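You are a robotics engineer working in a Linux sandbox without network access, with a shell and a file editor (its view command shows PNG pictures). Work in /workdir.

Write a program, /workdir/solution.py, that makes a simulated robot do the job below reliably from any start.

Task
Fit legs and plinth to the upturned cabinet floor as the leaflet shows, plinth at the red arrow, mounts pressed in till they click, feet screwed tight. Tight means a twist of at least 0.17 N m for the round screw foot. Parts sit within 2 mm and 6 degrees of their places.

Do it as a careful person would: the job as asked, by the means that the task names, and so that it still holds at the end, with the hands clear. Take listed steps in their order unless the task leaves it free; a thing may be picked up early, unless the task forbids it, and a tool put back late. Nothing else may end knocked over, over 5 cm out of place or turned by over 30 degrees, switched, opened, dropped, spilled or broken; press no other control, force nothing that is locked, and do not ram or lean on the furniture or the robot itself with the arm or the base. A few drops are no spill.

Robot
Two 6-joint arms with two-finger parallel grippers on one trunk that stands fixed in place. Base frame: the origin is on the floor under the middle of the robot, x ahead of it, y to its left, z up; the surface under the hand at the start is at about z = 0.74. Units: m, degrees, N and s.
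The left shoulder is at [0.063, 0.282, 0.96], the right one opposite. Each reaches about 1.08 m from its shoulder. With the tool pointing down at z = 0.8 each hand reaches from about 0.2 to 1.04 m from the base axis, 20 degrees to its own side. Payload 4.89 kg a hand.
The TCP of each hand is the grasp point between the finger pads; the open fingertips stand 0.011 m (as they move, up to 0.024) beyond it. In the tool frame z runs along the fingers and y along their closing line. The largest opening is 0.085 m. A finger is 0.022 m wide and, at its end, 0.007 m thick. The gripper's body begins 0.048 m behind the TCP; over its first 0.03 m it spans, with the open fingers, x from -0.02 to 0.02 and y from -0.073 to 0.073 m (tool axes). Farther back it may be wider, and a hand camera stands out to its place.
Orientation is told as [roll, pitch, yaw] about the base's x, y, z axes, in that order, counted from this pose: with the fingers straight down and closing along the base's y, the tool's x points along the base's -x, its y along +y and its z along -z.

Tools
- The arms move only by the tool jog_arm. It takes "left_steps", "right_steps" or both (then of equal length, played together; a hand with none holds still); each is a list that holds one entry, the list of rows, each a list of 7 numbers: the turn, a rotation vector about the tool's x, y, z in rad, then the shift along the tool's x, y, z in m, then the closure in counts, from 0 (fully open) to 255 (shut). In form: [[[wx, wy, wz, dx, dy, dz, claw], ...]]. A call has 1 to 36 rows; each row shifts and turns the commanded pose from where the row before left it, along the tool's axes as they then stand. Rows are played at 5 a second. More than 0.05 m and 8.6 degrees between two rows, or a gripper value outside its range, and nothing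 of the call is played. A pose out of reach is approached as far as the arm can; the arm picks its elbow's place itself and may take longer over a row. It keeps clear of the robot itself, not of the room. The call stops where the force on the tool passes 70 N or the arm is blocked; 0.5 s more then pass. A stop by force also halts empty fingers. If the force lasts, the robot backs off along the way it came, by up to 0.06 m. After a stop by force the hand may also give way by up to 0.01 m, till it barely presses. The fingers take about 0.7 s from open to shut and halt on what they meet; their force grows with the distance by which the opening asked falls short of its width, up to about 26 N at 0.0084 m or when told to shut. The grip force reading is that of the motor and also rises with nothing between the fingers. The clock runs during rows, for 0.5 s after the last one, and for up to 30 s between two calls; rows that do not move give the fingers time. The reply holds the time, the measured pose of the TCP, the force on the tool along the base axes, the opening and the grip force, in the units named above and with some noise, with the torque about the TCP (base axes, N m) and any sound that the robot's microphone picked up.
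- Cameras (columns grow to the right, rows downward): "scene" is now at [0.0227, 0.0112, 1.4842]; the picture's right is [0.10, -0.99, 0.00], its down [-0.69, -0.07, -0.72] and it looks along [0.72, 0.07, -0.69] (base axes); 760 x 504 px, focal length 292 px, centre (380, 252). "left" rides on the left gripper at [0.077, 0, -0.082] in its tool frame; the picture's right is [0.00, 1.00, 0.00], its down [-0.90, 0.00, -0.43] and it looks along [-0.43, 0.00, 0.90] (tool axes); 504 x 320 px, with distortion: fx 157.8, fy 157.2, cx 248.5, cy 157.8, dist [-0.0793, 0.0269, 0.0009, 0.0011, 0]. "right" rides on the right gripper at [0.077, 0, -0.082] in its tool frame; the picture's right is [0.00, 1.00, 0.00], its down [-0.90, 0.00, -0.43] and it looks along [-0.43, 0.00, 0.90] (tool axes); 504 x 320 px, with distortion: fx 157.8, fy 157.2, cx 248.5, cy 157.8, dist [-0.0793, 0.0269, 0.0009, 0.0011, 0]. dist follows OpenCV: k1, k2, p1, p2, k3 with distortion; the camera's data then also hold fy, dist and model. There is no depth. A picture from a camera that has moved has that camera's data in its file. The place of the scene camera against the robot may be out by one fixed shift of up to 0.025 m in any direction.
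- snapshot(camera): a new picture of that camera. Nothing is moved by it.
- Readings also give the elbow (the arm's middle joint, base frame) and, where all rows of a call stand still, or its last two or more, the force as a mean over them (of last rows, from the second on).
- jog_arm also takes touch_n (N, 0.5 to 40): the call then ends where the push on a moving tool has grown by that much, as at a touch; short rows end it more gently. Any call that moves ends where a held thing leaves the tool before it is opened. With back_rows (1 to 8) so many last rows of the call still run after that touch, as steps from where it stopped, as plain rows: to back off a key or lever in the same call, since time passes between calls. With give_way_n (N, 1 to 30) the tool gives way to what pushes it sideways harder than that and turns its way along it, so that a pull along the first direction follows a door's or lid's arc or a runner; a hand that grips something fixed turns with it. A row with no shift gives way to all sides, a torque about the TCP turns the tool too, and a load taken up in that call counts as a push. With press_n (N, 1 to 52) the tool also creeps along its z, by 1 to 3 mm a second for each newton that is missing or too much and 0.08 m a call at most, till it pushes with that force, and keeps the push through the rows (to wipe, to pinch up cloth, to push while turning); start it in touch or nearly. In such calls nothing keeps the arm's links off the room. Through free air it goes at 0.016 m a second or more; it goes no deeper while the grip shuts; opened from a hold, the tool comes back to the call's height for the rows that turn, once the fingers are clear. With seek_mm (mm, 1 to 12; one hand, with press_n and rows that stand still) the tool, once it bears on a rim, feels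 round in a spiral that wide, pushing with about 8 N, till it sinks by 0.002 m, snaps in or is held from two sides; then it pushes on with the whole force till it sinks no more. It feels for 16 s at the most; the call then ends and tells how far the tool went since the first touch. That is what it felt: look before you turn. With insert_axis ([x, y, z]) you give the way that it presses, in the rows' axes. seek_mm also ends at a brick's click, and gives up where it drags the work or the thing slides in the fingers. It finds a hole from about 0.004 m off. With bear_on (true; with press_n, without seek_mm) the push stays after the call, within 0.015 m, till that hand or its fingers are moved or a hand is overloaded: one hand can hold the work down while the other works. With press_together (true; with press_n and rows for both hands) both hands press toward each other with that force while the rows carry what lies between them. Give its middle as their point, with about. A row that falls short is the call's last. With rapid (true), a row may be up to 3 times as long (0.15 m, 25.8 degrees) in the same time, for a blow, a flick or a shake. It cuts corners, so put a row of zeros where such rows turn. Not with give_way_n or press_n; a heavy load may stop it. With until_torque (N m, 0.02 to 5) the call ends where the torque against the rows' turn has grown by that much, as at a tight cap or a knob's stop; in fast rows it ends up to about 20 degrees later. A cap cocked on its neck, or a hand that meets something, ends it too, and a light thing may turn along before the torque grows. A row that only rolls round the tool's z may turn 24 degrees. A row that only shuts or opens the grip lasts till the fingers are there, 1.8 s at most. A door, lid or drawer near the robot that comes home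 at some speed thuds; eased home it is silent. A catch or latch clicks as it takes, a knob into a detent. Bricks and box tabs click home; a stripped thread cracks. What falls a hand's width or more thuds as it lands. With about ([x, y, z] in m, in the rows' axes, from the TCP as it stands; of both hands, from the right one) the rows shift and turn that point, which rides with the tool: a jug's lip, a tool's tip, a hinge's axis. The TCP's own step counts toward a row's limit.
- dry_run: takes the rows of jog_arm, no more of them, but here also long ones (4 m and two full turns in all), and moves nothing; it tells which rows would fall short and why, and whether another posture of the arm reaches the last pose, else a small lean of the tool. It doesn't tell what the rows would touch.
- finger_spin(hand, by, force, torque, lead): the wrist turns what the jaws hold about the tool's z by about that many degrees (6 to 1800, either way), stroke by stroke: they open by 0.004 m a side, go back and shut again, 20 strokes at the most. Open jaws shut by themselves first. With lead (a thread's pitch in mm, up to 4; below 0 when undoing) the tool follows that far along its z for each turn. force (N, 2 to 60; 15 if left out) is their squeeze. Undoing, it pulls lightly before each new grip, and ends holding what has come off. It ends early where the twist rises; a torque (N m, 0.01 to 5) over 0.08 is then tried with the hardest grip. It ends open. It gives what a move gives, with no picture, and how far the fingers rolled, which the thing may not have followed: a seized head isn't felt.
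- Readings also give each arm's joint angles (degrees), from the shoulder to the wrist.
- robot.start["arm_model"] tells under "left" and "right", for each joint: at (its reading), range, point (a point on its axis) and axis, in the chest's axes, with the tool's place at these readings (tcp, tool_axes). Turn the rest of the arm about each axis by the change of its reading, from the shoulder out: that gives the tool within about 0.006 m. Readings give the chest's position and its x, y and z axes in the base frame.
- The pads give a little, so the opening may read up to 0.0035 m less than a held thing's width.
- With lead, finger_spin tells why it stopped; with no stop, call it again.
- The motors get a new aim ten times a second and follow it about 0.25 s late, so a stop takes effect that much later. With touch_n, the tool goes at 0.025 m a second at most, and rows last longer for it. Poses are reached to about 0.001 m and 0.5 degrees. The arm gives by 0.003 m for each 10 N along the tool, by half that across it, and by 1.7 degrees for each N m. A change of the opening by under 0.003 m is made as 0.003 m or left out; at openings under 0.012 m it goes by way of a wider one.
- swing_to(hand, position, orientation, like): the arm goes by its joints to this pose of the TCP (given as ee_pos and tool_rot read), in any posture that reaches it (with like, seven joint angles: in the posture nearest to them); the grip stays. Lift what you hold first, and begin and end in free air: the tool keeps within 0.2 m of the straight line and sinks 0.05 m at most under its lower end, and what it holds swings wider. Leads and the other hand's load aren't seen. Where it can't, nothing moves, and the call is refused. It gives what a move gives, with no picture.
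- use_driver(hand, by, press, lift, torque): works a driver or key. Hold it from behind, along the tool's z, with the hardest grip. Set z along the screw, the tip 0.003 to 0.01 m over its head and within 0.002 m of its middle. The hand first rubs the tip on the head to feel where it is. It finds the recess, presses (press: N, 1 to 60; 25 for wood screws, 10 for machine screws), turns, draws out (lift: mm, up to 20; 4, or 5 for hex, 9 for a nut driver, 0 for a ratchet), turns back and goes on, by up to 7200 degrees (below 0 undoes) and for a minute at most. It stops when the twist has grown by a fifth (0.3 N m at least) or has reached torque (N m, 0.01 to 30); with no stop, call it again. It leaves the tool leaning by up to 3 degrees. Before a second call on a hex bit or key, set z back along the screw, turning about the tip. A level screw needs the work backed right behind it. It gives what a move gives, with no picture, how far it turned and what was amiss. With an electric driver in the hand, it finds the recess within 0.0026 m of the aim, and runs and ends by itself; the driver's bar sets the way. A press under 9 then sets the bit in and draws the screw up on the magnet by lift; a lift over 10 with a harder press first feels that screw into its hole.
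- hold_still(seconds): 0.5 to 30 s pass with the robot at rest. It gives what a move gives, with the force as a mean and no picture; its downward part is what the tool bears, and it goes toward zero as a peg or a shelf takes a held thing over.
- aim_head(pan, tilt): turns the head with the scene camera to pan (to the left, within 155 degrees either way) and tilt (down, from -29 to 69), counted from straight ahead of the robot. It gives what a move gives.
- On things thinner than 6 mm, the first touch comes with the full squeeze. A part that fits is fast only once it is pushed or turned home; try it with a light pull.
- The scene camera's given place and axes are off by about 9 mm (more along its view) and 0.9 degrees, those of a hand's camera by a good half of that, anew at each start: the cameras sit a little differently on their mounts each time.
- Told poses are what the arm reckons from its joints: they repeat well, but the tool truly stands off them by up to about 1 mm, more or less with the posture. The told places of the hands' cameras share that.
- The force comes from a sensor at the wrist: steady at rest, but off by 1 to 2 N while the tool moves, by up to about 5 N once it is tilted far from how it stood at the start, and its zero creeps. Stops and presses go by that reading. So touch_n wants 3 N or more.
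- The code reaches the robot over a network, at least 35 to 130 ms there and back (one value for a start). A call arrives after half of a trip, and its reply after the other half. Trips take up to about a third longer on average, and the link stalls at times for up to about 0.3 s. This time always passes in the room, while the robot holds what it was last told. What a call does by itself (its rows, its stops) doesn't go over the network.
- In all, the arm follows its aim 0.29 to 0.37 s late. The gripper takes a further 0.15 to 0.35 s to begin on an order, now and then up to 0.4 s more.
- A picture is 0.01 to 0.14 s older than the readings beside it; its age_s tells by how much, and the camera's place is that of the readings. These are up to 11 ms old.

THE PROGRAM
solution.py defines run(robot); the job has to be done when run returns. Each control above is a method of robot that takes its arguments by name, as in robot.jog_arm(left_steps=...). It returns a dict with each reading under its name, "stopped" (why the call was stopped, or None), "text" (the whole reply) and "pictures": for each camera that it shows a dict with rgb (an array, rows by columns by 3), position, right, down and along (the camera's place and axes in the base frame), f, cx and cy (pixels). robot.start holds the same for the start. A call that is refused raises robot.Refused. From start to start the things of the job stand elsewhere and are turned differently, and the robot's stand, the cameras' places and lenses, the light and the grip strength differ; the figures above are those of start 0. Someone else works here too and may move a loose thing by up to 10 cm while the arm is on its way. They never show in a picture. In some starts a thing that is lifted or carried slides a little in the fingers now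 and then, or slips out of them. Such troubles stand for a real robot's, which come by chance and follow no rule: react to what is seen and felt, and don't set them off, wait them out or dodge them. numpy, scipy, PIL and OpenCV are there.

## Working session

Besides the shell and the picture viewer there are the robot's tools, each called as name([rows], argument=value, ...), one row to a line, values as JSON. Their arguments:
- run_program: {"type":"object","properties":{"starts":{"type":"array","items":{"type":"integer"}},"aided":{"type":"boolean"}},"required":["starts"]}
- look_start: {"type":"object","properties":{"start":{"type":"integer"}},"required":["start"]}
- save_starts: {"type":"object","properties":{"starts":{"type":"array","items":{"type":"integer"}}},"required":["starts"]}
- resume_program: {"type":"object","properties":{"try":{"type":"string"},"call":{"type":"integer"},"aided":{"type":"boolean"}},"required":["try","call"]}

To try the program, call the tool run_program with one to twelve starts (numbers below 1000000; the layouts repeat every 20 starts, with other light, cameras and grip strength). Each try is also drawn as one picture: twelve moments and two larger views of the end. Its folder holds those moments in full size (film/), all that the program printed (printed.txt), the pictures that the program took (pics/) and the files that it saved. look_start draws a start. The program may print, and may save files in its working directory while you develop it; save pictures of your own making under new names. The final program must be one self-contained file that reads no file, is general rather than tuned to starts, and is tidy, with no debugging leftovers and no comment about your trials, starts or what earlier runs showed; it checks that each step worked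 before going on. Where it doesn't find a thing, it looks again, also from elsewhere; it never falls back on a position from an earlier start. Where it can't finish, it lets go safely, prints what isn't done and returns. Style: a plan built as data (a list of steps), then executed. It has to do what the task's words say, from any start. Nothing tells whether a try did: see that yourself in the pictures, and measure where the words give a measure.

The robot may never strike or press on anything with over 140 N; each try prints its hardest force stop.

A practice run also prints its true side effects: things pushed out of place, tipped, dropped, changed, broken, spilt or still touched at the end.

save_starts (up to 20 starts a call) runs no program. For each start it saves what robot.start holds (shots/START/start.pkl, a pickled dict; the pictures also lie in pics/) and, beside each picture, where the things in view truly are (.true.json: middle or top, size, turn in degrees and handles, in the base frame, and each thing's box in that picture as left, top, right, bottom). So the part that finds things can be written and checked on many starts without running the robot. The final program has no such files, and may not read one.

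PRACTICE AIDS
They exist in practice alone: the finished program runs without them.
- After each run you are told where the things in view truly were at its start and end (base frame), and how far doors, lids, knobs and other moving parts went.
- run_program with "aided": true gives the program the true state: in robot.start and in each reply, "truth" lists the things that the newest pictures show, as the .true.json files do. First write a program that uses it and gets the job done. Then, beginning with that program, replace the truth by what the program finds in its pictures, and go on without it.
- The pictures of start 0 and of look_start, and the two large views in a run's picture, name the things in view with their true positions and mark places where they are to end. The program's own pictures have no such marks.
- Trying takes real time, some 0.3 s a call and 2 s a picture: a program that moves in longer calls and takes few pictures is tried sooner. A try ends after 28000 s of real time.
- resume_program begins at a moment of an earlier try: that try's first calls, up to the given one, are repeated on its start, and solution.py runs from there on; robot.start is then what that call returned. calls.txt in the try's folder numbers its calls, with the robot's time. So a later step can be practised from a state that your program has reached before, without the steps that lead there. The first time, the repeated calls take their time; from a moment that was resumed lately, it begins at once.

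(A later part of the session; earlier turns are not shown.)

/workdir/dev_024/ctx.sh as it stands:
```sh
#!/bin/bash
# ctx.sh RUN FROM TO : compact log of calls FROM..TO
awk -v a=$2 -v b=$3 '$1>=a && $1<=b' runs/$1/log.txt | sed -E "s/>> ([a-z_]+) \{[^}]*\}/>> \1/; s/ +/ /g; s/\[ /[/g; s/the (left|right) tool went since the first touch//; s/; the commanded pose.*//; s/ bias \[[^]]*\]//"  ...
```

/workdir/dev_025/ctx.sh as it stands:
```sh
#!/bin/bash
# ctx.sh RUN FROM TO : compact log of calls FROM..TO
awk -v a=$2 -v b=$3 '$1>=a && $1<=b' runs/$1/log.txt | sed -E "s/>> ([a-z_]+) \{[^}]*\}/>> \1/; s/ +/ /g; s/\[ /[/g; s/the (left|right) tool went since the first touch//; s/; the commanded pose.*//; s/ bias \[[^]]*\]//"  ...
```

run_program(starts=[229,230,231,233,234,236], aided=true)

```text
start 229: the program ran to its end; ended at 2420 s after 1422 calls; force stops 0; side effects: none; picture: runs/025_start229/film.png
truly, at the start (base frame, m): upturned cabinet floor middle [0.786, -0.029, 0.75], turned -90.0 degrees; square black leg middle [0.775, 0.194, 0.79], turned -90.0 degrees; square black leg middle [0.737, -0.219, 0.79], turned -87.0 degrees; square black leg middle [1.003, 0.334, 0.757], turned -10.0 degrees; square black leg middle [0.782, -0.294, 0.789], turned 104.0 degrees; orange plinth catch middle [0.675, 0.2, 0.757], turned -90.0 degrees; orange plinth catch middle [0.639, -0.255, 0.757], turned -87.0 degrees; green plinth middle [0.847, -0.332, 0.798], turned -87.0 degrees; silver plinth vent middle [0.873, 0.25, 0.774], turned -90.0 degrees; grey leg mount middle [0.622, 0.4, 0.758], turned -88.0 degrees; grey leg mount middle [0.604, 0.33, 0.763], turned -91.0 degrees; grey leg mount middle [0.647, -0.354, 0.768], turned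 -87.0 degrees; grey leg mount middle [0.653, -0.448, 0.768], turned -87.0 degrees; round screw foot middle [0.807, 0.448, 0.757], turned -30.0 degrees; round screw foot middle [0.808, 0.307, 0.767], turned -7.0 degrees; round screw foot middle [0.746, -0.364, 0.768], turned -87.0 degrees
truly, at the end (base frame, m): upturned cabinet floor middle [0.786, -0.029, 0.75], turned -90.0 degrees; square black leg middle [0.878, 0.069, 0.808], turned -91.0 degrees; square black leg middle [0.878, -0.127, 0.808], turned -92.0 degrees; square black leg middle [0.708, 0.069, 0.808], turned 179.0 degrees; square black leg middle [0.708, -0.127, 0.808], turned 88.0 degrees; orange plinth catch middle [0.699, -0.126, 0.818], turned -92.0 degrees; orange plinth catch middle [0.698, 0.07, 0.818], turned -92.0 degrees; green plinth middle [0.665, -0.028, 0.809], turned -90.0 degrees; silver plinth vent middle [0.66, -0.028, 0.833], turned 90.0 degrees; grey leg mount middle [0.878, 0.069, 0.768], turned -90.0 degrees; grey leg mount middle [0.708, 0.069, 0.768], turned 90.0 degrees; grey leg mount middle [0.708, -0.127, 0.768], turned -90.0 degrees; grey leg mount middle [0.878, -0.127, 0.768], turned -90.0 degrees; round screw foot middle [0.708, 0.069, 0.843], turned -35.0 degrees; round screw foot middle [0.878, 0.069, 0.843], turned 147.0 degrees; round screw foot middle [0.708, -0.127, 0.843], turned 103.0 degrees
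mount fitted
mount fitted
setback: the fingers did not get round the part
mount fitted
mount fitted
leg fitted
leg fitted
leg fitted
leg fitted
catch fitted
catch fitted
foot fitted
foot fitted
foot fitted
foot fitted
plinth fitted
vent fitted

start 230: the program ran to its end; ended at 2591 s after 1503 calls; force stops 0; side effects: none; picture: runs/025_start230/film.png
truly, at the start (base frame, m): upturned cabinet floor middle [0.835, 0.03, 0.75], turned -90.0 degrees; square black leg middle [0.764, 0.244, 0.789], turned -46.0 degrees; square black leg middle [0.88, -0.153, 0.789], turned 108.0 degrees; square black leg middle [0.915, 0.39, 0.789], turned 1.0 degrees; square black leg middle [0.868, -0.233, 0.79], turned 125.0 degrees; orange plinth catch middle [0.677, 0.246, 0.755], turned 16.0 degrees; orange plinth catch middle [0.727, -0.203, 0.757], turned -88.0 degrees; green plinth middle [0.933, -0.285, 0.798], turned -88.0 degrees; silver plinth vent middle [0.94, 0.301, 0.774], turned -21.0 degrees; grey leg mount middle [0.72, 0.438, 0.768], turned -89.0 degrees; grey leg mount middle [0.722, 0.346, 0.768], turned -89.0 degrees; grey leg mount middle [0.733, -0.303, 0.768], turned -88.0 degrees; grey leg mount middle [0.762, -0.441, 0.763], turned 27.0 degrees; round screw foot middle [0.82, 0.499, 0.757], turned -121.0 degrees; round screw foot middle [0.792, 0.351, 0.767], turned 110.0 degrees; round screw foot middle [0.859, -0.318, 0.767], turned -65.0 degrees
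truly, at the end (base frame, m): upturned cabinet floor middle [0.829, 0.025, 0.75], turned -91.0 degrees; square black leg middle [0.922, 0.122, 0.808], turned -92.0 degrees; square black leg middle [0.752, 0.125, 0.808], turned 89.0 degrees; square black leg middle [0.749, -0.072, 0.808], turned -1.0 degrees; square black leg middle [0.919, -0.074, 0.808], turned 89.0 degrees; orange plinth catch middle [0.738, -0.072, 0.818], turned -91.0 degrees; orange plinth catch middle [0.742, 0.125, 0.818], turned -91.0 degrees; green plinth middle [0.707, 0.027, 0.809], turned -91.0 degrees; silver plinth vent middle [0.703, 0.027, 0.833], turned 89.0 degrees; grey leg mount middle [0.752, 0.125, 0.768], turned -91.0 degrees; grey leg mount middle [0.922, 0.122, 0.768], turned -91.0 degrees; grey leg mount middle [0.749, -0.071, 0.768], turned -91.0 degrees; grey leg mount middle [0.919, -0.074, 0.768], turned 89.0 degrees; round screw foot middle [0.922, 0.122, 0.843], turned -132.0 degrees; round screw foot middle [0.749, -0.072, 0.843], turned -94.0 degrees; round screw foot middle [0.919, -0.074, 0.843], turned 23.0 degrees
mount fitted
mount fitted
mount fitted
setback: the mount slipped out of the fingers
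mount fitted
leg fitted
leg fitted
leg fitted
leg fitted
catch fitted
catch fitted
foot fitted
foot fitted
foot fitted
foot fitted
plinth fitted
vent fitted

start 231: the program ran to its end; ended at 2297 s after 1385 calls; force stops 0; side effects: none; picture: runs/025_start231/film.png
truly, at the start (base frame, m): upturned cabinet floor middle [0.74, -0.064, 0.75], turned 179.0 degrees; square black leg middle [0.723, 0.163, 0.789], turned -83.0 degrees; square black leg middle [0.748, -0.266, 0.79], turned -85.0 degrees; square black leg middle [0.895, 0.469, 0.757], turned -8.0 degrees; square black leg middle [0.803, -0.36, 0.789], turned -13.0 degrees; orange plinth catch middle [0.629, 0.168, 0.754], turned 0.0 degrees; orange plinth catch middle [0.651, -0.305, 0.757], turned -85.0 degrees; green plinth middle [0.86, -0.377, 0.798], turned -85.0 degrees; silver plinth vent middle [0.91, 0.241, 0.774], turned -106.0 degrees; grey leg mount middle [0.633, 0.331, 0.762], turned -52.0 degrees; grey leg mount middle [0.717, 0.251, 0.767], turned 80.0 degrees; grey leg mount middle [0.643, -0.401, 0.768], turned 171.0 degrees; grey leg mount middle [0.669, -0.498, 0.768], turned -85.0 degrees; round screw foot middle [0.808, 0.315, 0.767], turned 71.0 degrees; round screw foot middle [0.826, 0.234, 0.767], turned 52.0 degrees; round screw foot middle [0.728, -0.414, 0.767], turned -59.0 degrees
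truly, at the end (base frame, m): upturned cabinet floor middle [0.74, -0.064, 0.75], turned 179.0 degrees; square black leg middle [0.641, -0.155, 0.808], turned -92.0 degrees; square black leg middle [0.839, 0.013, 0.808], turned -92.0 degrees; square black leg middle [0.837, -0.157, 0.808], turned -91.0 degrees; square black leg middle [0.643, 0.015, 0.808], turned -2.0 degrees; orange plinth catch middle [0.643, 0.025, 0.818], turned 178.0 degrees; orange plinth catch middle [0.84, 0.022, 0.818], turned 178.0 degrees; green plinth middle [0.742, 0.057, 0.809], turned 179.0 degrees; silver plinth vent middle [0.742, 0.062, 0.833], turned 179.0 degrees; grey leg mount middle [0.839, 0.012, 0.768], turned -1.0 degrees; grey leg mount middle [0.641, -0.155, 0.768], turned -1.0 degrees; grey leg mount middle [0.643, 0.015, 0.768], turned 179.0 degrees; grey leg mount middle [0.837, -0.158, 0.768], turned 0.0 degrees; round screw foot middle [0.643, 0.015, 0.843], turned -138.0 degrees; round screw foot middle [0.641, -0.155, 0.843], turned -165.0 degrees; round screw foot middle [0.837, -0.157, 0.843], turned 136.0 degrees
mount fitted
mount fitted
mount fitted
mount fitted
leg fitted
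leg fitted
leg fitted
leg fitted
catch fitted
catch fitted
foot fitted
foot fitted
foot fitted
foot fitted
setback: no free way for the arm
plinth fitted
vent fitted

start 233: the program ran to its end; ended at 2229 s after 1368 calls; force stops 0; side effects: none; picture: runs/025_start233/film.png
truly, at the start (base frame, m): upturned cabinet floor middle [0.69, 0.026, 0.75], turned -92.0 degrees; square black leg middle [0.683, 0.282, 0.79], turned 33.0 degrees; square black leg middle [0.656, -0.176, 0.79], turned -7.0 degrees; square black leg middle [0.925, 0.434, 0.757], turned -157.0 degrees; square black leg middle [0.688, -0.238, 0.79], turned -92.0 degrees; orange plinth catch middle [0.575, 0.25, 0.757], turned -90.0 degrees; orange plinth catch middle [0.59, -0.196, 0.757], turned -92.0 degrees; green plinth middle [0.788, -0.294, 0.798], turned -92.0 degrees; silver plinth vent middle [0.828, 0.315, 0.772], turned 176.0 degrees; grey leg mount middle [0.566, 0.488, 0.763], turned 19.0 degrees; grey leg mount middle [0.522, 0.343, 0.758], turned 86.0 degrees; grey leg mount middle [0.588, -0.296, 0.768], turned -92.0 degrees; grey leg mount middle [0.54, -0.443, 0.758], turned -31.0 degrees; round screw foot middle [0.672, 0.492, 0.762], turned -29.0 degrees; round screw foot middle [0.708, 0.361, 0.767], turned -132.0 degrees; round screw foot middle [0.685, -0.316, 0.768], turned -92.0 degrees
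truly, at the end (base frame, m): upturned cabinet floor middle [0.691, 0.026, 0.75], turned -93.0 degrees; square black leg middle [0.787, 0.119, 0.808], turned -4.0 degrees; square black leg middle [0.618, 0.127, 0.808], turned -3.0 degrees; square black leg middle [0.778, -0.076, 0.808], turned -4.0 degrees; square black leg middle [0.609, -0.069, 0.808], turned -93.0 degrees; orange plinth catch middle [0.599, -0.068, 0.818], turned -93.0 degrees; orange plinth catch middle [0.608, 0.128, 0.818], turned -93.0 degrees; green plinth middle [0.57, 0.031, 0.809], turned -93.0 degrees; silver plinth vent middle [0.566, 0.031, 0.833], turned -93.0 degrees; grey leg mount middle [0.787, 0.119, 0.768], turned 87.0 degrees; grey leg mount middle [0.618, 0.127, 0.768], turned 88.0 degrees; grey leg mount middle [0.609, -0.069, 0.768], turned -93.0 degrees; grey leg mount middle [0.778, -0.077, 0.768], turned -93.0 degrees; round screw foot middle [0.609, -0.069, 0.843], turned 42.0 degrees; round screw foot middle [0.787, 0.119, 0.843], turned 10.0 degrees; round screw foot middle [0.618, 0.127, 0.843], turned 120.0 degrees
mount fitted
mount fitted
mount fitted
mount fitted
leg fitted
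leg fitted
leg fitted
leg fitted
catch fitted
catch fitted
foot fitted
foot fitted
foot fitted
foot fitted
plinth fitted
vent fitted

start 234: the program ran to its end; ended at 2530 s after 1510 calls; force stops 0; side effects: none; picture: runs/025_start234/film.png
truly, at the start (base frame, m): upturned cabinet floor middle [0.668, 0.126, 0.75], turned -94.0 degrees; square black leg middle [0.681, 0.342, 0.79], turned -91.0 degrees; square black leg middle [0.687, -0.077, 0.79], turned -88.0 degrees; square black leg middle [0.753, 0.498, 0.789], turned 163.0 degrees; square black leg middle [0.689, -0.145, 0.79], turned -88.0 degrees; orange plinth catch middle [0.581, 0.349, 0.757], turned -91.0 degrees; orange plinth catch middle [0.588, -0.11, 0.757], turned -88.0 degrees; green plinth middle [0.793, -0.194, 0.798], turned -88.0 degrees; silver plinth vent middle [0.779, 0.397, 0.774], turned -91.0 degrees; grey leg mount middle [0.597, 0.583, 0.763], turned 144.0 degrees; grey leg mount middle [0.567, 0.48, 0.768], turned 75.0 degrees; grey leg mount middle [0.551, -0.211, 0.762], turned -38.0 degrees; grey leg mount middle [0.525, -0.304, 0.763], turned 109.0 degrees; round screw foot middle [0.683, 0.536, 0.768], turned -91.0 degrees; round screw foot middle [0.682, 0.442, 0.768], turned -91.0 degrees; round screw foot middle [0.691, -0.223, 0.768], turned -88.0 degrees
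truly, at the end (base frame, m): upturned cabinet floor middle [0.668, 0.126, 0.75], turned -94.0 degrees; square black leg middle [0.597, 0.229, 0.808], turned -94.0 degrees; square black leg middle [0.767, 0.217, 0.808], turned -95.0 degrees; square black leg middle [0.584, 0.033, 0.808], turned -94.0 degrees; square black leg middle [0.753, 0.021, 0.808], turned -95.0 degrees; orange plinth catch middle [0.574, 0.033, 0.818], turned -93.0 degrees; orange plinth catch middle [0.587, 0.229, 0.818], turned -93.0 degrees; green plinth middle [0.547, 0.134, 0.809], turned -94.0 degrees; silver plinth vent middle [0.543, 0.134, 0.833], turned -94.0 degrees; grey leg mount middle [0.584, 0.033, 0.768], turned 86.0 degrees; grey leg mount middle [0.767, 0.217, 0.768], turned 86.0 degrees; grey leg mount middle [0.597, 0.229, 0.768], turned -95.0 degrees; grey leg mount middle [0.753, 0.021, 0.768], turned -94.0 degrees; round screw foot middle [0.753, 0.021, 0.843], turned 47.0 degrees; round screw foot middle [0.767, 0.217, 0.843], turned 63.0 degrees; round screw foot middle [0.597, 0.229, 0.843], turned 119.0 degrees
mount fitted
mount fitted
mount fitted
mount fitted
leg fitted
leg fitted
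setback: the leg slipped out of the fingers
leg fitted
leg fitted
catch fitted
catch fitted
foot fitted
setback: the foot is no longer where it was
foot fitted
foot fitted
foot fitted
plinth fitted
vent fitted

start 236: the program ran to its end; ended at 2281 s after 1356 calls; force stops 0; side effects: none; picture: runs/025_start236/film.png
truly, at the start (base frame, m): upturned cabinet floor middle [0.785, -0.02, 0.75], turned -90.0 degrees; square black leg middle [0.825, 0.219, 0.789], turned -120.0 degrees; square black leg middle [0.752, -0.221, 0.79], turned -93.0 degrees; square black leg middle [0.845, 0.348, 0.789], turned -132.0 degrees; square black leg middle [0.748, -0.289, 0.79], turned -93.0 degrees; orange plinth catch middle [0.675, 0.2, 0.757], turned -90.0 degrees; orange plinth catch middle [0.65, -0.245, 0.757], turned -93.0 degrees; green plinth middle [0.848, -0.327, 0.798], turned -93.0 degrees; silver plinth vent middle [0.961, 0.294, 0.751], turned 96.0 degrees; grey leg mount middle [0.637, 0.411, 0.762], turned -44.0 degrees; grey leg mount middle [0.677, 0.298, 0.768], turned -90.0 degrees; grey leg mount middle [0.647, -0.345, 0.768], turned -93.0 degrees; grey leg mount middle [0.68, -0.429, 0.767], turned 90.0 degrees; round screw foot middle [0.747, 0.416, 0.767], turned -50.0 degrees; round screw foot middle [0.776, 0.326, 0.767], turned -79.0 degrees; round screw foot middle [0.771, -0.366, 0.768], turned -81.0 degrees
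truly, at the end (base frame, m): upturned cabinet floor middle [0.785, -0.02, 0.75], turned -90.0 degrees; square black leg middle [0.707, -0.118, 0.808], turned -91.0 degrees; square black leg middle [0.877, -0.118, 0.808], turned -91.0 degrees; square black leg middle [0.877, 0.078, 0.808], turned -92.0 degrees; square black leg middle [0.707, 0.078, 0.808], turned -92.0 degrees; orange plinth catch middle [0.697, 0.078, 0.818], turned -92.0 degrees; orange plinth catch middle [0.697, -0.118, 0.818], turned -91.0 degrees; green plinth middle [0.664, -0.019, 0.809], turned -90.0 degrees; silver plinth vent middle [0.66, -0.02, 0.833], turned 90.0 degrees; grey leg mount middle [0.707, -0.118, 0.768], turned -90.0 degrees; grey leg mount middle [0.877, 0.078, 0.768], turned -90.0 degrees; grey leg mount middle [0.877, -0.118, 0.768], turned -89.0 degrees; grey leg mount middle [0.707, 0.078, 0.768], turned 90.0 degrees; round screw foot middle [0.707, -0.118, 0.843], turned 119.0 degrees; round screw foot middle [0.877, 0.078, 0.843], turned -117.0 degrees; round screw foot middle [0.877, -0.118, 0.843], turned 89.0 degrees
mount fitted
mount fitted
mount fitted
mount fitted
leg fitted
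leg fitted
leg fitted
leg fitted
catch fitted
catch fitted
foot fitted
foot fitted
foot fitted
foot fitted
plinth fitted
vent fitted
```

```bash
cd /workdir; for r in runs/025_*; do echo $r; grep -E 'INJECT|SLID|!!' $r/log.txt | awk '{$2=""; print}' | cut -c1-70 | tr '\n' ';'; echo; done
```

```text
runs/025_start229
163  INJECT way [2.2 0. 8.7];167  SLID [ 1.3 -0.3 9.2];221  !! take the fingers did not get round the part;472  INJECT drop 13.91366609892241;478  !! insert the leg slipped out of the fingers;522  INJECT way [2.3 0. 5. ];526  SLID [5.2 1.1 7.7];672  INJECT way [2.9 0. 7.3];675  SLID [ 2.3 -0.4 8.2];745  INJECT drop 9.496619903900273;755  !! insert the catch slipped out of the fingers;794  INJECT way [2.7 0. 7.2];797  SLID [ 1.9 -0.1 8.5];917  SLID [0.5 0.4 4.1];935  INJECT down 6.211930535557618;941  SLID [-0.5 -0.1 7.6];1039  INJECT drop 8.12594897257596;1048  !! insert the foot slipped out of the fingers;1149  INJECT down 7.763720571296042;1158  SLID [6.5 0.9 5.2];1239  INJECT way [1. 0. 8.9];1242  SLID [0. 1.3 8.9];1329  INJECT way [2.6 0. 6.7];1332  SLID [ 3.6 -1.2 7.5];
runs/025_start230
106  INJECT way [0.3 0. 5. ];110  SLID [-0.1 -0.1 4.9];234  SLID [ 2.1 -0.5 4.1];283  !! push the mount slipped out of the fingers;461  INJECT way [2.8 0. 7.7];464  SLID [ 2.7 -0.3 10.3];532  INJECT drop 6.4928069282500145;541  !! insert the leg slipped out of the fingers;632  INJECT way [0.8 0. 6.9];635  SLID [ 0.5 -0.4 6.8];710  INJECT drop 5.6693452663345365;719  !! insert the catch slipped out of the fingers;766  INJECT down 7.398013981029666;773  SLID [ 0.5 -0.9 5.6];875  INJECT way [1.3 0. 5.6];879  SLID [0.3 2.7 4.3];1011  INJECT drop 17.365966450063773;1020  !! insert the foot slipped out of the fingers;1176  INJECT down 8.570088078776626;1183  SLID [1.8 0.8 9.6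];1306  INJECT way [0.8 0. 5.6];1310  SLID [-0.4 0. 6.8];1426  INJECT way [0.1 0. 6.3];
runs/025_start231
159  INJECT way [2.4 0. 6.1];163  SLID [1.7 0.4 5.6];332  INJECT drop 5.696476366425724;342  !! insert the leg slipped out of the fingers;516  INJECT way [0.3 0. 5.4];519  SLID [ 0.2 -0.4 6.1];587  INJECT drop 13.801652824694298;597  !! insert the catch slipped out of the fingers;637  INJECT way [1. 0. 5.3];703  INJECT down 7.90492153341372;710  SLID [-1.1 -0.1 7.6];810  INJECT drop 15.52325159490039;819  !! insert the foot slipped out of the fingers;913  INJECT way [1.9 0. 7. ];918  SLID [ 2.4 -0.2 8.6];1049  INJECT down 7.24502075977052;1056  SLID [-0. -0.7 7. ];1136  INJECT way [0.1 0. 8.2];1136  !! travel no free way for the arm;1240  INJECT way [2.3 0. 6.3];1243  SLID [ 2. -0.3 5.9];
runs/025_start233
155  INJECT way [1.4 0. 7.4];159  SLID [ 0.2 -0.1 7.7];326  INJECT way [1. 0. 7.3];329  SLID [-0.8 -0.3 8.8];396  INJECT drop 13.747101253102167;405  !! insert the leg slipped out of the fingers;583  INJECT drop 19.97398490471708;592  !! insert the catch slipped out of the fingers;632  INJECT way [0.5 0. 5.1];635  SLID [-0.7 -0.2 6.5];717  INJECT drop 5.381663280218966;726  !! insert the foot slipped out of the fingers;830  INJECT down 7.33801293514942;837  SLID [-0.6 1.1 8.4];946  INJECT down 7.119459927227755;953  SLID [-0.6 -0.3 7.3];1078  INJECT way [0. 0. 5.1];1081  SLID [-1.5 -0.1 6. ];1181  INJECT way [2.6 0. 7.4];1184  SLID [0. 0.7 7.8];1298  INJECT way [2.3 0. 8.7];1302  SLID [2.7 0.1 7.7];
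runs/025_start234
305  INJECT way [2.1 0. 6.7];309  SLID [ 3.5 -2. 4.6];371  INJECT way [1.4 0. 6. ];374  SLID [ 0.9 -1.1 5.1];490  !! travel the leg slipped out of the fingers;686  INJECT way [0.5 0. 7.4];689  SLID [ 0.5 -0.6 6. ];760  INJECT drop 15.54519091035424;769  !! insert the catch slipped out of the fingers;816  INJECT down 7.332447296127839;823  SLID [0. 2.3 7.6];890  !! fetch the foot is no longer where it was;1063  INJECT down 6.293769682881042;1165  INJECT way [2.1 0. 6.4];1168  SLID [ 2.5 -0.7 5.4];1272  INJECT way [0.2 0. 7.8];1277  SLID [ 0.7 1.3 10.8];1357  INJECT way [0.4 0. 5.7];1362  SLID [1.9 0.7 4.2];
runs/025_start236
158  INJECT way [2.2 0. 5.5];162  SLID [ 2. -0.2 4.5];375  INJECT way [0.6 0. 8.4];378  SLID [-0.2 -0.2 7.8];497  INJECT drop 4.440894514110271;506  !! insert the leg slipped out of the fingers;549  INJECT drop 15.769204578203894;558  !! insert the catch slipped out of the fingers;596  INJECT way [1.5 0. 8. ];599  SLID [ 1. -0.7 7.2];662  INJECT way [0.5 0. 8.8];665  SLID [-0.5 -0.4 8.7];791  INJECT down 7.240514436758319;799  SLID [0.4 1.1 6.5];908  INJECT drop 16.40824944269344;917  !! insert the foot slipped out of the fingers;1018  INJECT down 6.578360471874727;1025  SLID [ 1. -0.9 5. ];1106  INJECT way [2.1 0. 7.4];1109  SLID [0.1 0.5 5.7];1224  INJECT way [2.7 0. 5.8];1227  SLID [ 1.7 -0.6 5.3];
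```

```bash
cd /workdir; dev/ctx.sh 025_start234 1063 1076 170; cat dev/m0_head.py; sed -n 1,214p dev/m1_shapes.py
```

```text
1063 1751.9 seat 0.58 floor [0.2 -0.9 0. ] -0.1 host [-0.3 0.3 0. ] 0.3 tool left [753. 20.8 940.1] [-0.2 0.6 141.9] err [0.6 0.4 -2. ] tilt 0.3/1 yaw 136/41.0
1063 1751.9 INJECT down 6.293769682881042
1068 1760.7 push [-0. -0. -24.9] 8 short 14.4 F [0.8 0.7 0.9] T [0.01 0.06 0.03] gap 50.0 [0.5 -0.8 17.5] [-0.5 -0.4 0. ]
1069 1762.5 push [-0. -0. -16.5] 10 short 16.1 F [0.7 1. 1.4] T [0.02 0.15 0.04] gap 50.0 [0.9 -1.3 17.1] [-0.2 -0.1 0. ]
1070 1764.5 push [-0. -0. -16.1] 10 short 16.1 F [0.7 0.7 1.1] T [0.05 0.16 0.03] gap 50.0 [0.7 -1.3 17.1] [-0.2 -0.1 0. ]
1070 1764.5 inserted
1074 1770.0 confirm 0.59 1 [-0.3 0.1 11.2] [-0.2 -3.6 0.4] err [-0.5 -1.7 -0.7] tilt 3.6/0 yaw 136/41.0
1074 1770.0 SCREW
"""Fits mounts, legs, catches, feet, plinth and vent to the upturned cabinet floor.

Poses are 4 x 4 matrices in metres; shapes are given in millimetres.
"""
import collections
import functools
import itertools

import cv2
import numpy as np
from scipy import ndimage
from scipy.optimize import linear_sum_assignment
from scipy.spatial.distance import cdist
from scipy.spatial.transform import Rotation

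cv2.setNumThreads(1)

MM = 0.001
TABLE_Z = 0.74
FLOOR_Z = TABLE_Z + 0.02
UP = np.array([0.0, 0.0, 1.0])
norm = np.linalg.norm
inv = np.linalg.inv


class Trouble(Exception):
    """A step did not work out."""


# ---------------------------------------------------------------- geometry

def shift(x=0.0, y=0.0, z=0.0):
    T = np.eye(4)
    T[:3, 3] = x, y, z
    return T


def twist(rotvec):
    T = np.eye(4)
    T[:3, :3] = cv2.Rodrigues(np.asarray(rotvec, float))[0]
    return T


def turn(axis, degrees):
    return twist(np.eye(3)["xyz".index(axis)] * np.radians(degrees))


def rotvec_of(T):
    return Rotation.from_matrix(T[:3, :3]).as_rotvec()


def apply(T, points):
    return points @ T[:3, :3].T + T[:3, 3]


def placed(T, position):
    """The orientation of T at another position."""
    T = T.copy()
    T[:3, 3] = position
    return T


def unit(v):
    return v / (norm(v, axis=-1, keepdims=True) + 1e-12)


def angle(a, b):
    return np.degrees(np.arccos(np.clip(unit(a) @ unit(b), -1, 1)))


def apart(A, B):
    """Distance in metres and angle in degrees between two poses."""
    cosine = ((A[:3, :3] * B[:3, :3]).sum() - 1) / 2
    return norm(A[:3, 3] - B[:3, 3]), np.degrees(np.arccos(np.clip(cosine, -1, 1)))


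def between(A, B, fraction):
    T = A @ twist(rotvec_of(inv(A) @ B) * fraction)
    return placed(T, A[:3, 3] + (B[:3, 3] - A[:3, 3]) * fraction)


def lifted(poses, height):
    return shift(z=height) @ poses


def backed(tools, distance):
    """The tool poses drawn back along their fingers."""
    return tools @ shift(z=-distance)


def heading(T):
    return np.degrees(np.arctan2(T[1, 0], T[0, 0]))


# ------------------------------------------------------------------ shapes

DARK, GREY, ORANGE, GREEN, WHITE, WOOD, SHINY = range(7)


class Solid:
    """A convex piece, square or round: rings (z, half x[, half y]) stacked about a point (x, y).

    A hole is only a dark patch with a rim, on the level of its last ring.
    """

    def __init__(self, tone, rings, sides=4, at=(0, 0), hole=False, pose=np.eye(4)):
        self.tone, self.hole, self.round = tone, hole, sides > 4
        z, rx, ry = np.array([(r[0], r[1], r[-1]) for r in rings]).T * MM
        around = (np.arange(sides) + 0.5) * 2 * np.pi / sides
        grow = 2 / (1 + np.cos(np.pi / sides)) if self.round else np.sqrt(2)
        self.frame = pose @ shift(at[0] * MM, at[1] * MM, (z[0] + z[-1]) / 2)
        self.half = np.array([rx.max(), ry.max(), (z[-1] - z[0]) / 2])
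        V = apply(self.frame, np.dstack([np.outer(rx, grow * np.cos(around)), np.outer(ry, grow * np.sin(around)),
                                         np.outer(z - (z[0] + z[-1]) / 2, np.ones(sides))]))
        W = np.roll(V, -1, 1)
        walls = unit(np.cross(unit(W - V)[:-1], unit(V[1:] - V[:-1])))
        lid = np.tile(pose[:3, 2], (1, sides, 1))
        faces = np.concatenate([-lid, walls, lid])
        self.corners = V.reshape(-1, 3)
        self.normals = np.vstack([walls.reshape(-1, 3), -lid[0, 0], lid[0, 0]])
        self.offsets = (self.corners @ self.normals.T).max(0)
        if hole:
            self.edges = np.stack([V[-1], W[-1], lid[0], lid[0]], 1)
        else:
            self.edges = np.vstack([np.stack([V, W, faces[:-1], faces[1:]], 2).reshape(-1, 4, 3),
                                    np.stack([V[:-1], V[1:], np.roll(walls, 1, 1), walls], 2).reshape(-1, 4, 3)])

    def holds(self, points):
        return (points @ self.normals.T < self.offsets).all(1)

    def distance(self, points):
        """Signed distance of points from the box or cylinder round this piece."""
        q = np.abs((points - self.frame[:3, 3]) @ self.frame[:3, :3])
        if self.round:
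            q[..., 0], q[..., 1] = np.hypot(q[..., 0], q[..., 1]), -1
        q -= self.half
        return norm(np.maximum(q, 0), axis=-1) + np.minimum(q.max(-1), 0)

    def crossings(self, points, rays):
        """Where the lines through the points enter and leave this piece, in lengths of their rays."""
        slope = rays @ self.normals.T + 1e-15
        t = (self.offsets - points @ self.normals.T) / slope
        return np.where(slope < 0, t, -np.inf).max(1), np.where(slope > 0, t, np.inf).min(1)

    def skin(self, pitch, rng):
        """Points spread over the surface, with their normals."""
        x, y, z = self.half
        count = int(8 * (x * y + y * z + z * x) / pitch ** 2) + 12
        rays = (unit(rng.normal(size=(count, 3))) * self.half) @ self.frame[:3, :3].T
        reach = (self.offsets - self.normals @ self.frame[:3, 3]) / np.maximum(rays @ self.normals.T, 1e-12)
        return self.frame[:3, 3] + rays * reach.min(1)[:, None], self.normals[reach.argmin(1)]


def box(tone, xs, ys, zs, **more):
    half = (abs(xs[1] - xs[0]) / 2, abs(ys[1] - ys[0]) / 2)
    return Solid(tone, [(zs[0], *half), (zs[1], *half)], at=(np.mean(xs), np.mean(ys)), **more)


def square_ring(tone, at, outer, inner, zs):
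    (x, y), (ox, oy), (ix, iy) = at, outer, inner
    return ([box(tone, (x - ox, x + ox), (y + s * iy, y + s * oy), zs) for s in (1, -1)]
            + [box(tone, (x + s * ix, x + s * ox), (y - iy, y + iy), zs) for s in (1, -1)])


class Shape:
    """A rigid thing: its pieces, sample points on its edges and its surface, and the ways it can rest.

    rests are turns (about x, about y) out of the upright pose; symmetry counts the turns about z that look alike.
    """

    def __init__(self, name, solids, symmetry=1, rests=((0, 0),), pitch=2 * MM):
        self.name, self.symmetry, self.tone = name, symmetry, solids[0].tone
        self.solids = [s for s in solids if not s.hole]
        self.rests = [turn("x", a) @ turn("y", b) for a, b in rests]
        self.corners = np.vstack([s.corners for s in self.solids])
        self.middle = (self.corners.max(0) + self.corners.min(0)) / 2
        self.radius = norm(self.corners - self.middle, axis=1).max()
        self.aspects = {}
        edges, skins, rng = [], [], np.random.default_rng(0)
        for solid in solids:
            others = [s for s in self.solids if s is not solid]
            counts = np.maximum(1, np.round(norm(solid.edges[:, 1] - solid.edges[:, 0], axis=1) / pitch)).astype(int)
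            start, end, n1, n2 = np.repeat(solid.edges, counts, 0).transpose(1, 0, 2)
            points = start + (end - start) * np.concatenate([(np.arange(c) + 0.5) / c for c in counts])[:, None]
            keep = np.ones(len(points), bool)
            for other, side in itertools.product(others, (0.3 * MM, -0.3 * MM)):
                if other.tone == solid.tone and not solid.hole:
                    keep &= ~other.holds(points + side * unit(n1 - n2))
            sharp = ((n1 * n2).sum(1) < 0.5) | solid.hole
            edges.append([a[keep] for a in (points, unit(end - start), n1, n2, sharp, keep * solid.tone)])
            points, normals = solid.skin(2 * pitch, rng)
            keep = normals @ solid.frame[:3, 2] > 0.9 if solid.hole else np.ones(len(points), bool)
            for other in solids:
                if other is not solid and not solid.hole:
                    keep &= ~other.holds(points + normals * (-0.2 * MM if other.hole else 0.2 * MM))
            skins.append([a[keep] for a in (points, normals, keep * solid.tone)])
        self.points, self.tangents, self.n1, self.n2, self.sharp, self.edge_tones = map(np.concatenate, zip(*edges))
        self.skin, self.skin_normals, self.skin_tones = map(np.concatenate, zip(*skins))

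    def distance(self, points):
        return np.min([s.distance(points) for s in self.solids], 0)

    def blocking(self, points, eye):
        """For each point: whether this shape lies before it, and whether behind it, as seen from eye."""
        before, behind = np.zeros((2, len(points)), bool)
        for solid in self.solids:
            enter, leave = solid.crossings(points, eye - points)
            before |= (enter < leave) & (leave > 0.002) & (enter < 1)
            behind |= (enter < leave) & (leave <= 0.002)
        return before, behind

    def aspect(self, eye):
        """What shows from eye: edge samples, which of them lie on the outline, and surface samples."""
        rays = eye - self.points
        front1, front2 = (rays * self.n1).sum(1) > 0, (rays * self.n2).sum(1) > 0
        edges = np.flatnonzero((front1 ^ front2) | (front1 & self.sharp))
        skin = np.flatnonzero((unit(eye - self.skin) * self.skin_normals).sum(1) > 0.2)
        probes = np.vstack([self.points[edges] + 0.1 * MM * (self.n1 + self.n2)[edges],
                            self.skin[skin] + 0.2 * MM * self.skin_normals[skin]])
        before, behind = self.blocking(probes, eye)
        outline = (front1 ^ front2)[edges] & ~behind[:len(edges)]
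        return edges[~before[:len(edges)]], outline[~before[:len(edges)]], skin[~before[len(edges):]]

    def rough_aspect(self, eye):
        """A few samples of the aspect from about that direction, always equally many."""
        key = tuple(np.round(unit(eye - self.middle) * 4.5).astype(int))
        if key not in self.aspects:
            edges, outline, skin = self.aspect(self.middle + unit(np.array(key) + 0.01) * 0.3)
            self.aspects[key] = [a[np.linspace(0, len(a) - 1, n).astype(int)]
                                 for a, n in ((edges, 48), (edges[outline], 16), (skin, 20))]
        return self.aspects[key]

    def alike(self, pose):
        """The poses that look the same as this one."""
        return [pose @ turn("z", 360 * k / self.symmetry) for k in range(self.symmetry)]


# The floor's origin is the middle of its upper face; its arrow points along -y.
SITES = [(x, y) for y in (-78, 92) for x in (-98, 98)]
HOLES = np.array([(x + dx, y, 0) for x, y in SITES for dx in (-18, 18)]) * MM
FLOOR = Shape("floor", [
    box(WHITE, (-140, 140), (-140, 140), (-20, 0)),
    *[Solid(DARK, [(-1, 4.9), (0, 4.9)], 20, hole[:2] / MM, hole=True) for hole in HOLES],
], pitch=8 * MM)

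MOUNT = Shape("mount", [
    box(GREY, (-27.8, 27.8), (-22.9, 22.9), (0.4, 3.4)),
    Solid(GREY, [(3, 21.4), (24.8, 21.4)], 32),
    Solid(DARK, [(24, 12.3), (24.8, 12.3)], hole=True),
    *[Solid(GREY, [(-11.8, 3.7), (-10.3, 4.8), (1, 4.8)], 10, (x, 0)) for x in (-18, 18)],
], 2, [(0, 0), (28, 0), (53, 0), (96, 0), (0, 15), (0, 29), (15, 15), (-15, 15), (0, 100), (180, 0), (140, 0)])

LEG = Shape("leg", [
    Solid(DARK, [(-19.8, 9.9), (-16.8, 12), (1, 12)]),
    box(DARK, (-16.7, 16.7), (-16.7, 16.7), (0, 22)),
    Solid(DARK, [(21, 13.9), (58, 13.9), (61, 12.1)]),
    Solid(DARK, [(60, 9.1), (61, 9.1)], 24, hole=True),
], 4, [(0, 0), (90, 0), (78, 0), (102, 0), (180, 0)])

CATCH = Shape("catch", [
    *square_ring(ORANGE, (0, 0), (19.3, 19.3), (14.2, 14.2), (0, 15.8)),
    box(ORANGE, (-5.2, 5.2), (-36, -19), (0.1, 14.4)),
    box(ORANGE, (-10.9, 10.9), (-39.4, -35.4), (0, 14)),
], 1, [(0, 0), (14, 0), (-14, 0), (0, 18), (0, -18), (0, 90), (0, -90), (-90, 0)])

FOOT = Shape("foot", [
    Solid(DARK, [(0.3, 25.4), (11.4, 25.4)], 32),
    Solid(DARK, [(-24, 7), (-22, 8.6), (1, 8.6)], 16),
], 36, [(0, 0), (28, 0), (53, 0), (75, 0), (100, 0), (180, 0)])

PLINTH = Shape("plinth", [
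    box(GREEN, (-139.6, 139.6), (-8, 8), (0, 54)),
    *[box(GREEN, (s * 58.4, s * 139.6), (-8, 8), (54, 97.8)) for s in (1, -1)],
    *[box(DARK, (x + a, x + b), (8, 16.8), (z, 71.6))
      for x in (-98, 98) for a, b, z in ((-16.9, -5.7, 42), (5.7, 16.9, 42), (-5.7, 5.7, 66))],
], 1, [(0, 0), (90, 0), (-97, 0)], 3 * MM)

VENT = Shape("vent", [
    box(DARK, (-58, 58), (-8.5, 8.5), (0, 44)),
    *[box(SHINY, (-64.8, 64.8), (s * 8.5, s * 10.9), (-6, 44)) for s in (1, -1)],
    *[box(DARK, (s * 3.3, s * 52.6), (z - 1.7, z + 1.7), (10, 10.9), hole=True, pose=turn("z", yaw) @ turn("x", 90))
      for s in (1, -1) for z in (7, 32.5) for yaw in (0, 180)],
], 2, [(0, 0), (90, 0), (180, 0)], 3 * MM)

LONG = (PLINTH, VENT)


def tray(half_y, legs, feet, mounts, pad, pins):
    """A tray with the nests that its parts come in; its origin is the middle of its upper face."""
    solids = [box(WOOD, (-137.5, 137.5), (-half_y, half_y), (-9, 0)), Solid(WOOD, [(0, 13), (5, 13)], at=pad)]
    solids += [Solid(WOOD, [(0, 3, 7), (10, 3, 7)], at=at) for at in pins]
    for spots, (x, y), height in ((legs, (20.3, 20.3), 19.3), (feet, (18, 18), 23), (mounts, (14, 32), 11.3)):
        for at in spots:
            solids += [Solid(WOOD, [(0, x, y), (height, x, y)], at=at),
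                       Solid(DARK, [(height - 1, x - 8, y - 8), (height, x - 8, y - 8)], at=at, hole=True)]
    return Shape("tray", solids, pitch=5 * MM)


TRAYS = [tray(139.5, [(96, 108), (0, -96)], [(0, 98), (0, 4)], [(-98, 100), (-98, 8)], (-90, -90),
              itertools.product((83, 113), (8, -87))),
         tray(145, [(0, 120), (0, 52)], [(0, -26), (0, -112)], [(-98, -10), (-98, -104)], (-90, 90),
              itertools.product((86, 110), (60, -60)))]

# The leaflet's origin is the middle of its lower edge; it leans back toward +x.
LEAFLET = Shape("leaflet", [box(WHITE, (0, 2), (-210, 210), (0, 290), pose=turn("y", 20))], pitch=8 * MM)

BEHIND_LEAFLET = box(WHITE, (-6, 150), (-210, 210), (-20, 290), pose=turn("y", 20))
```

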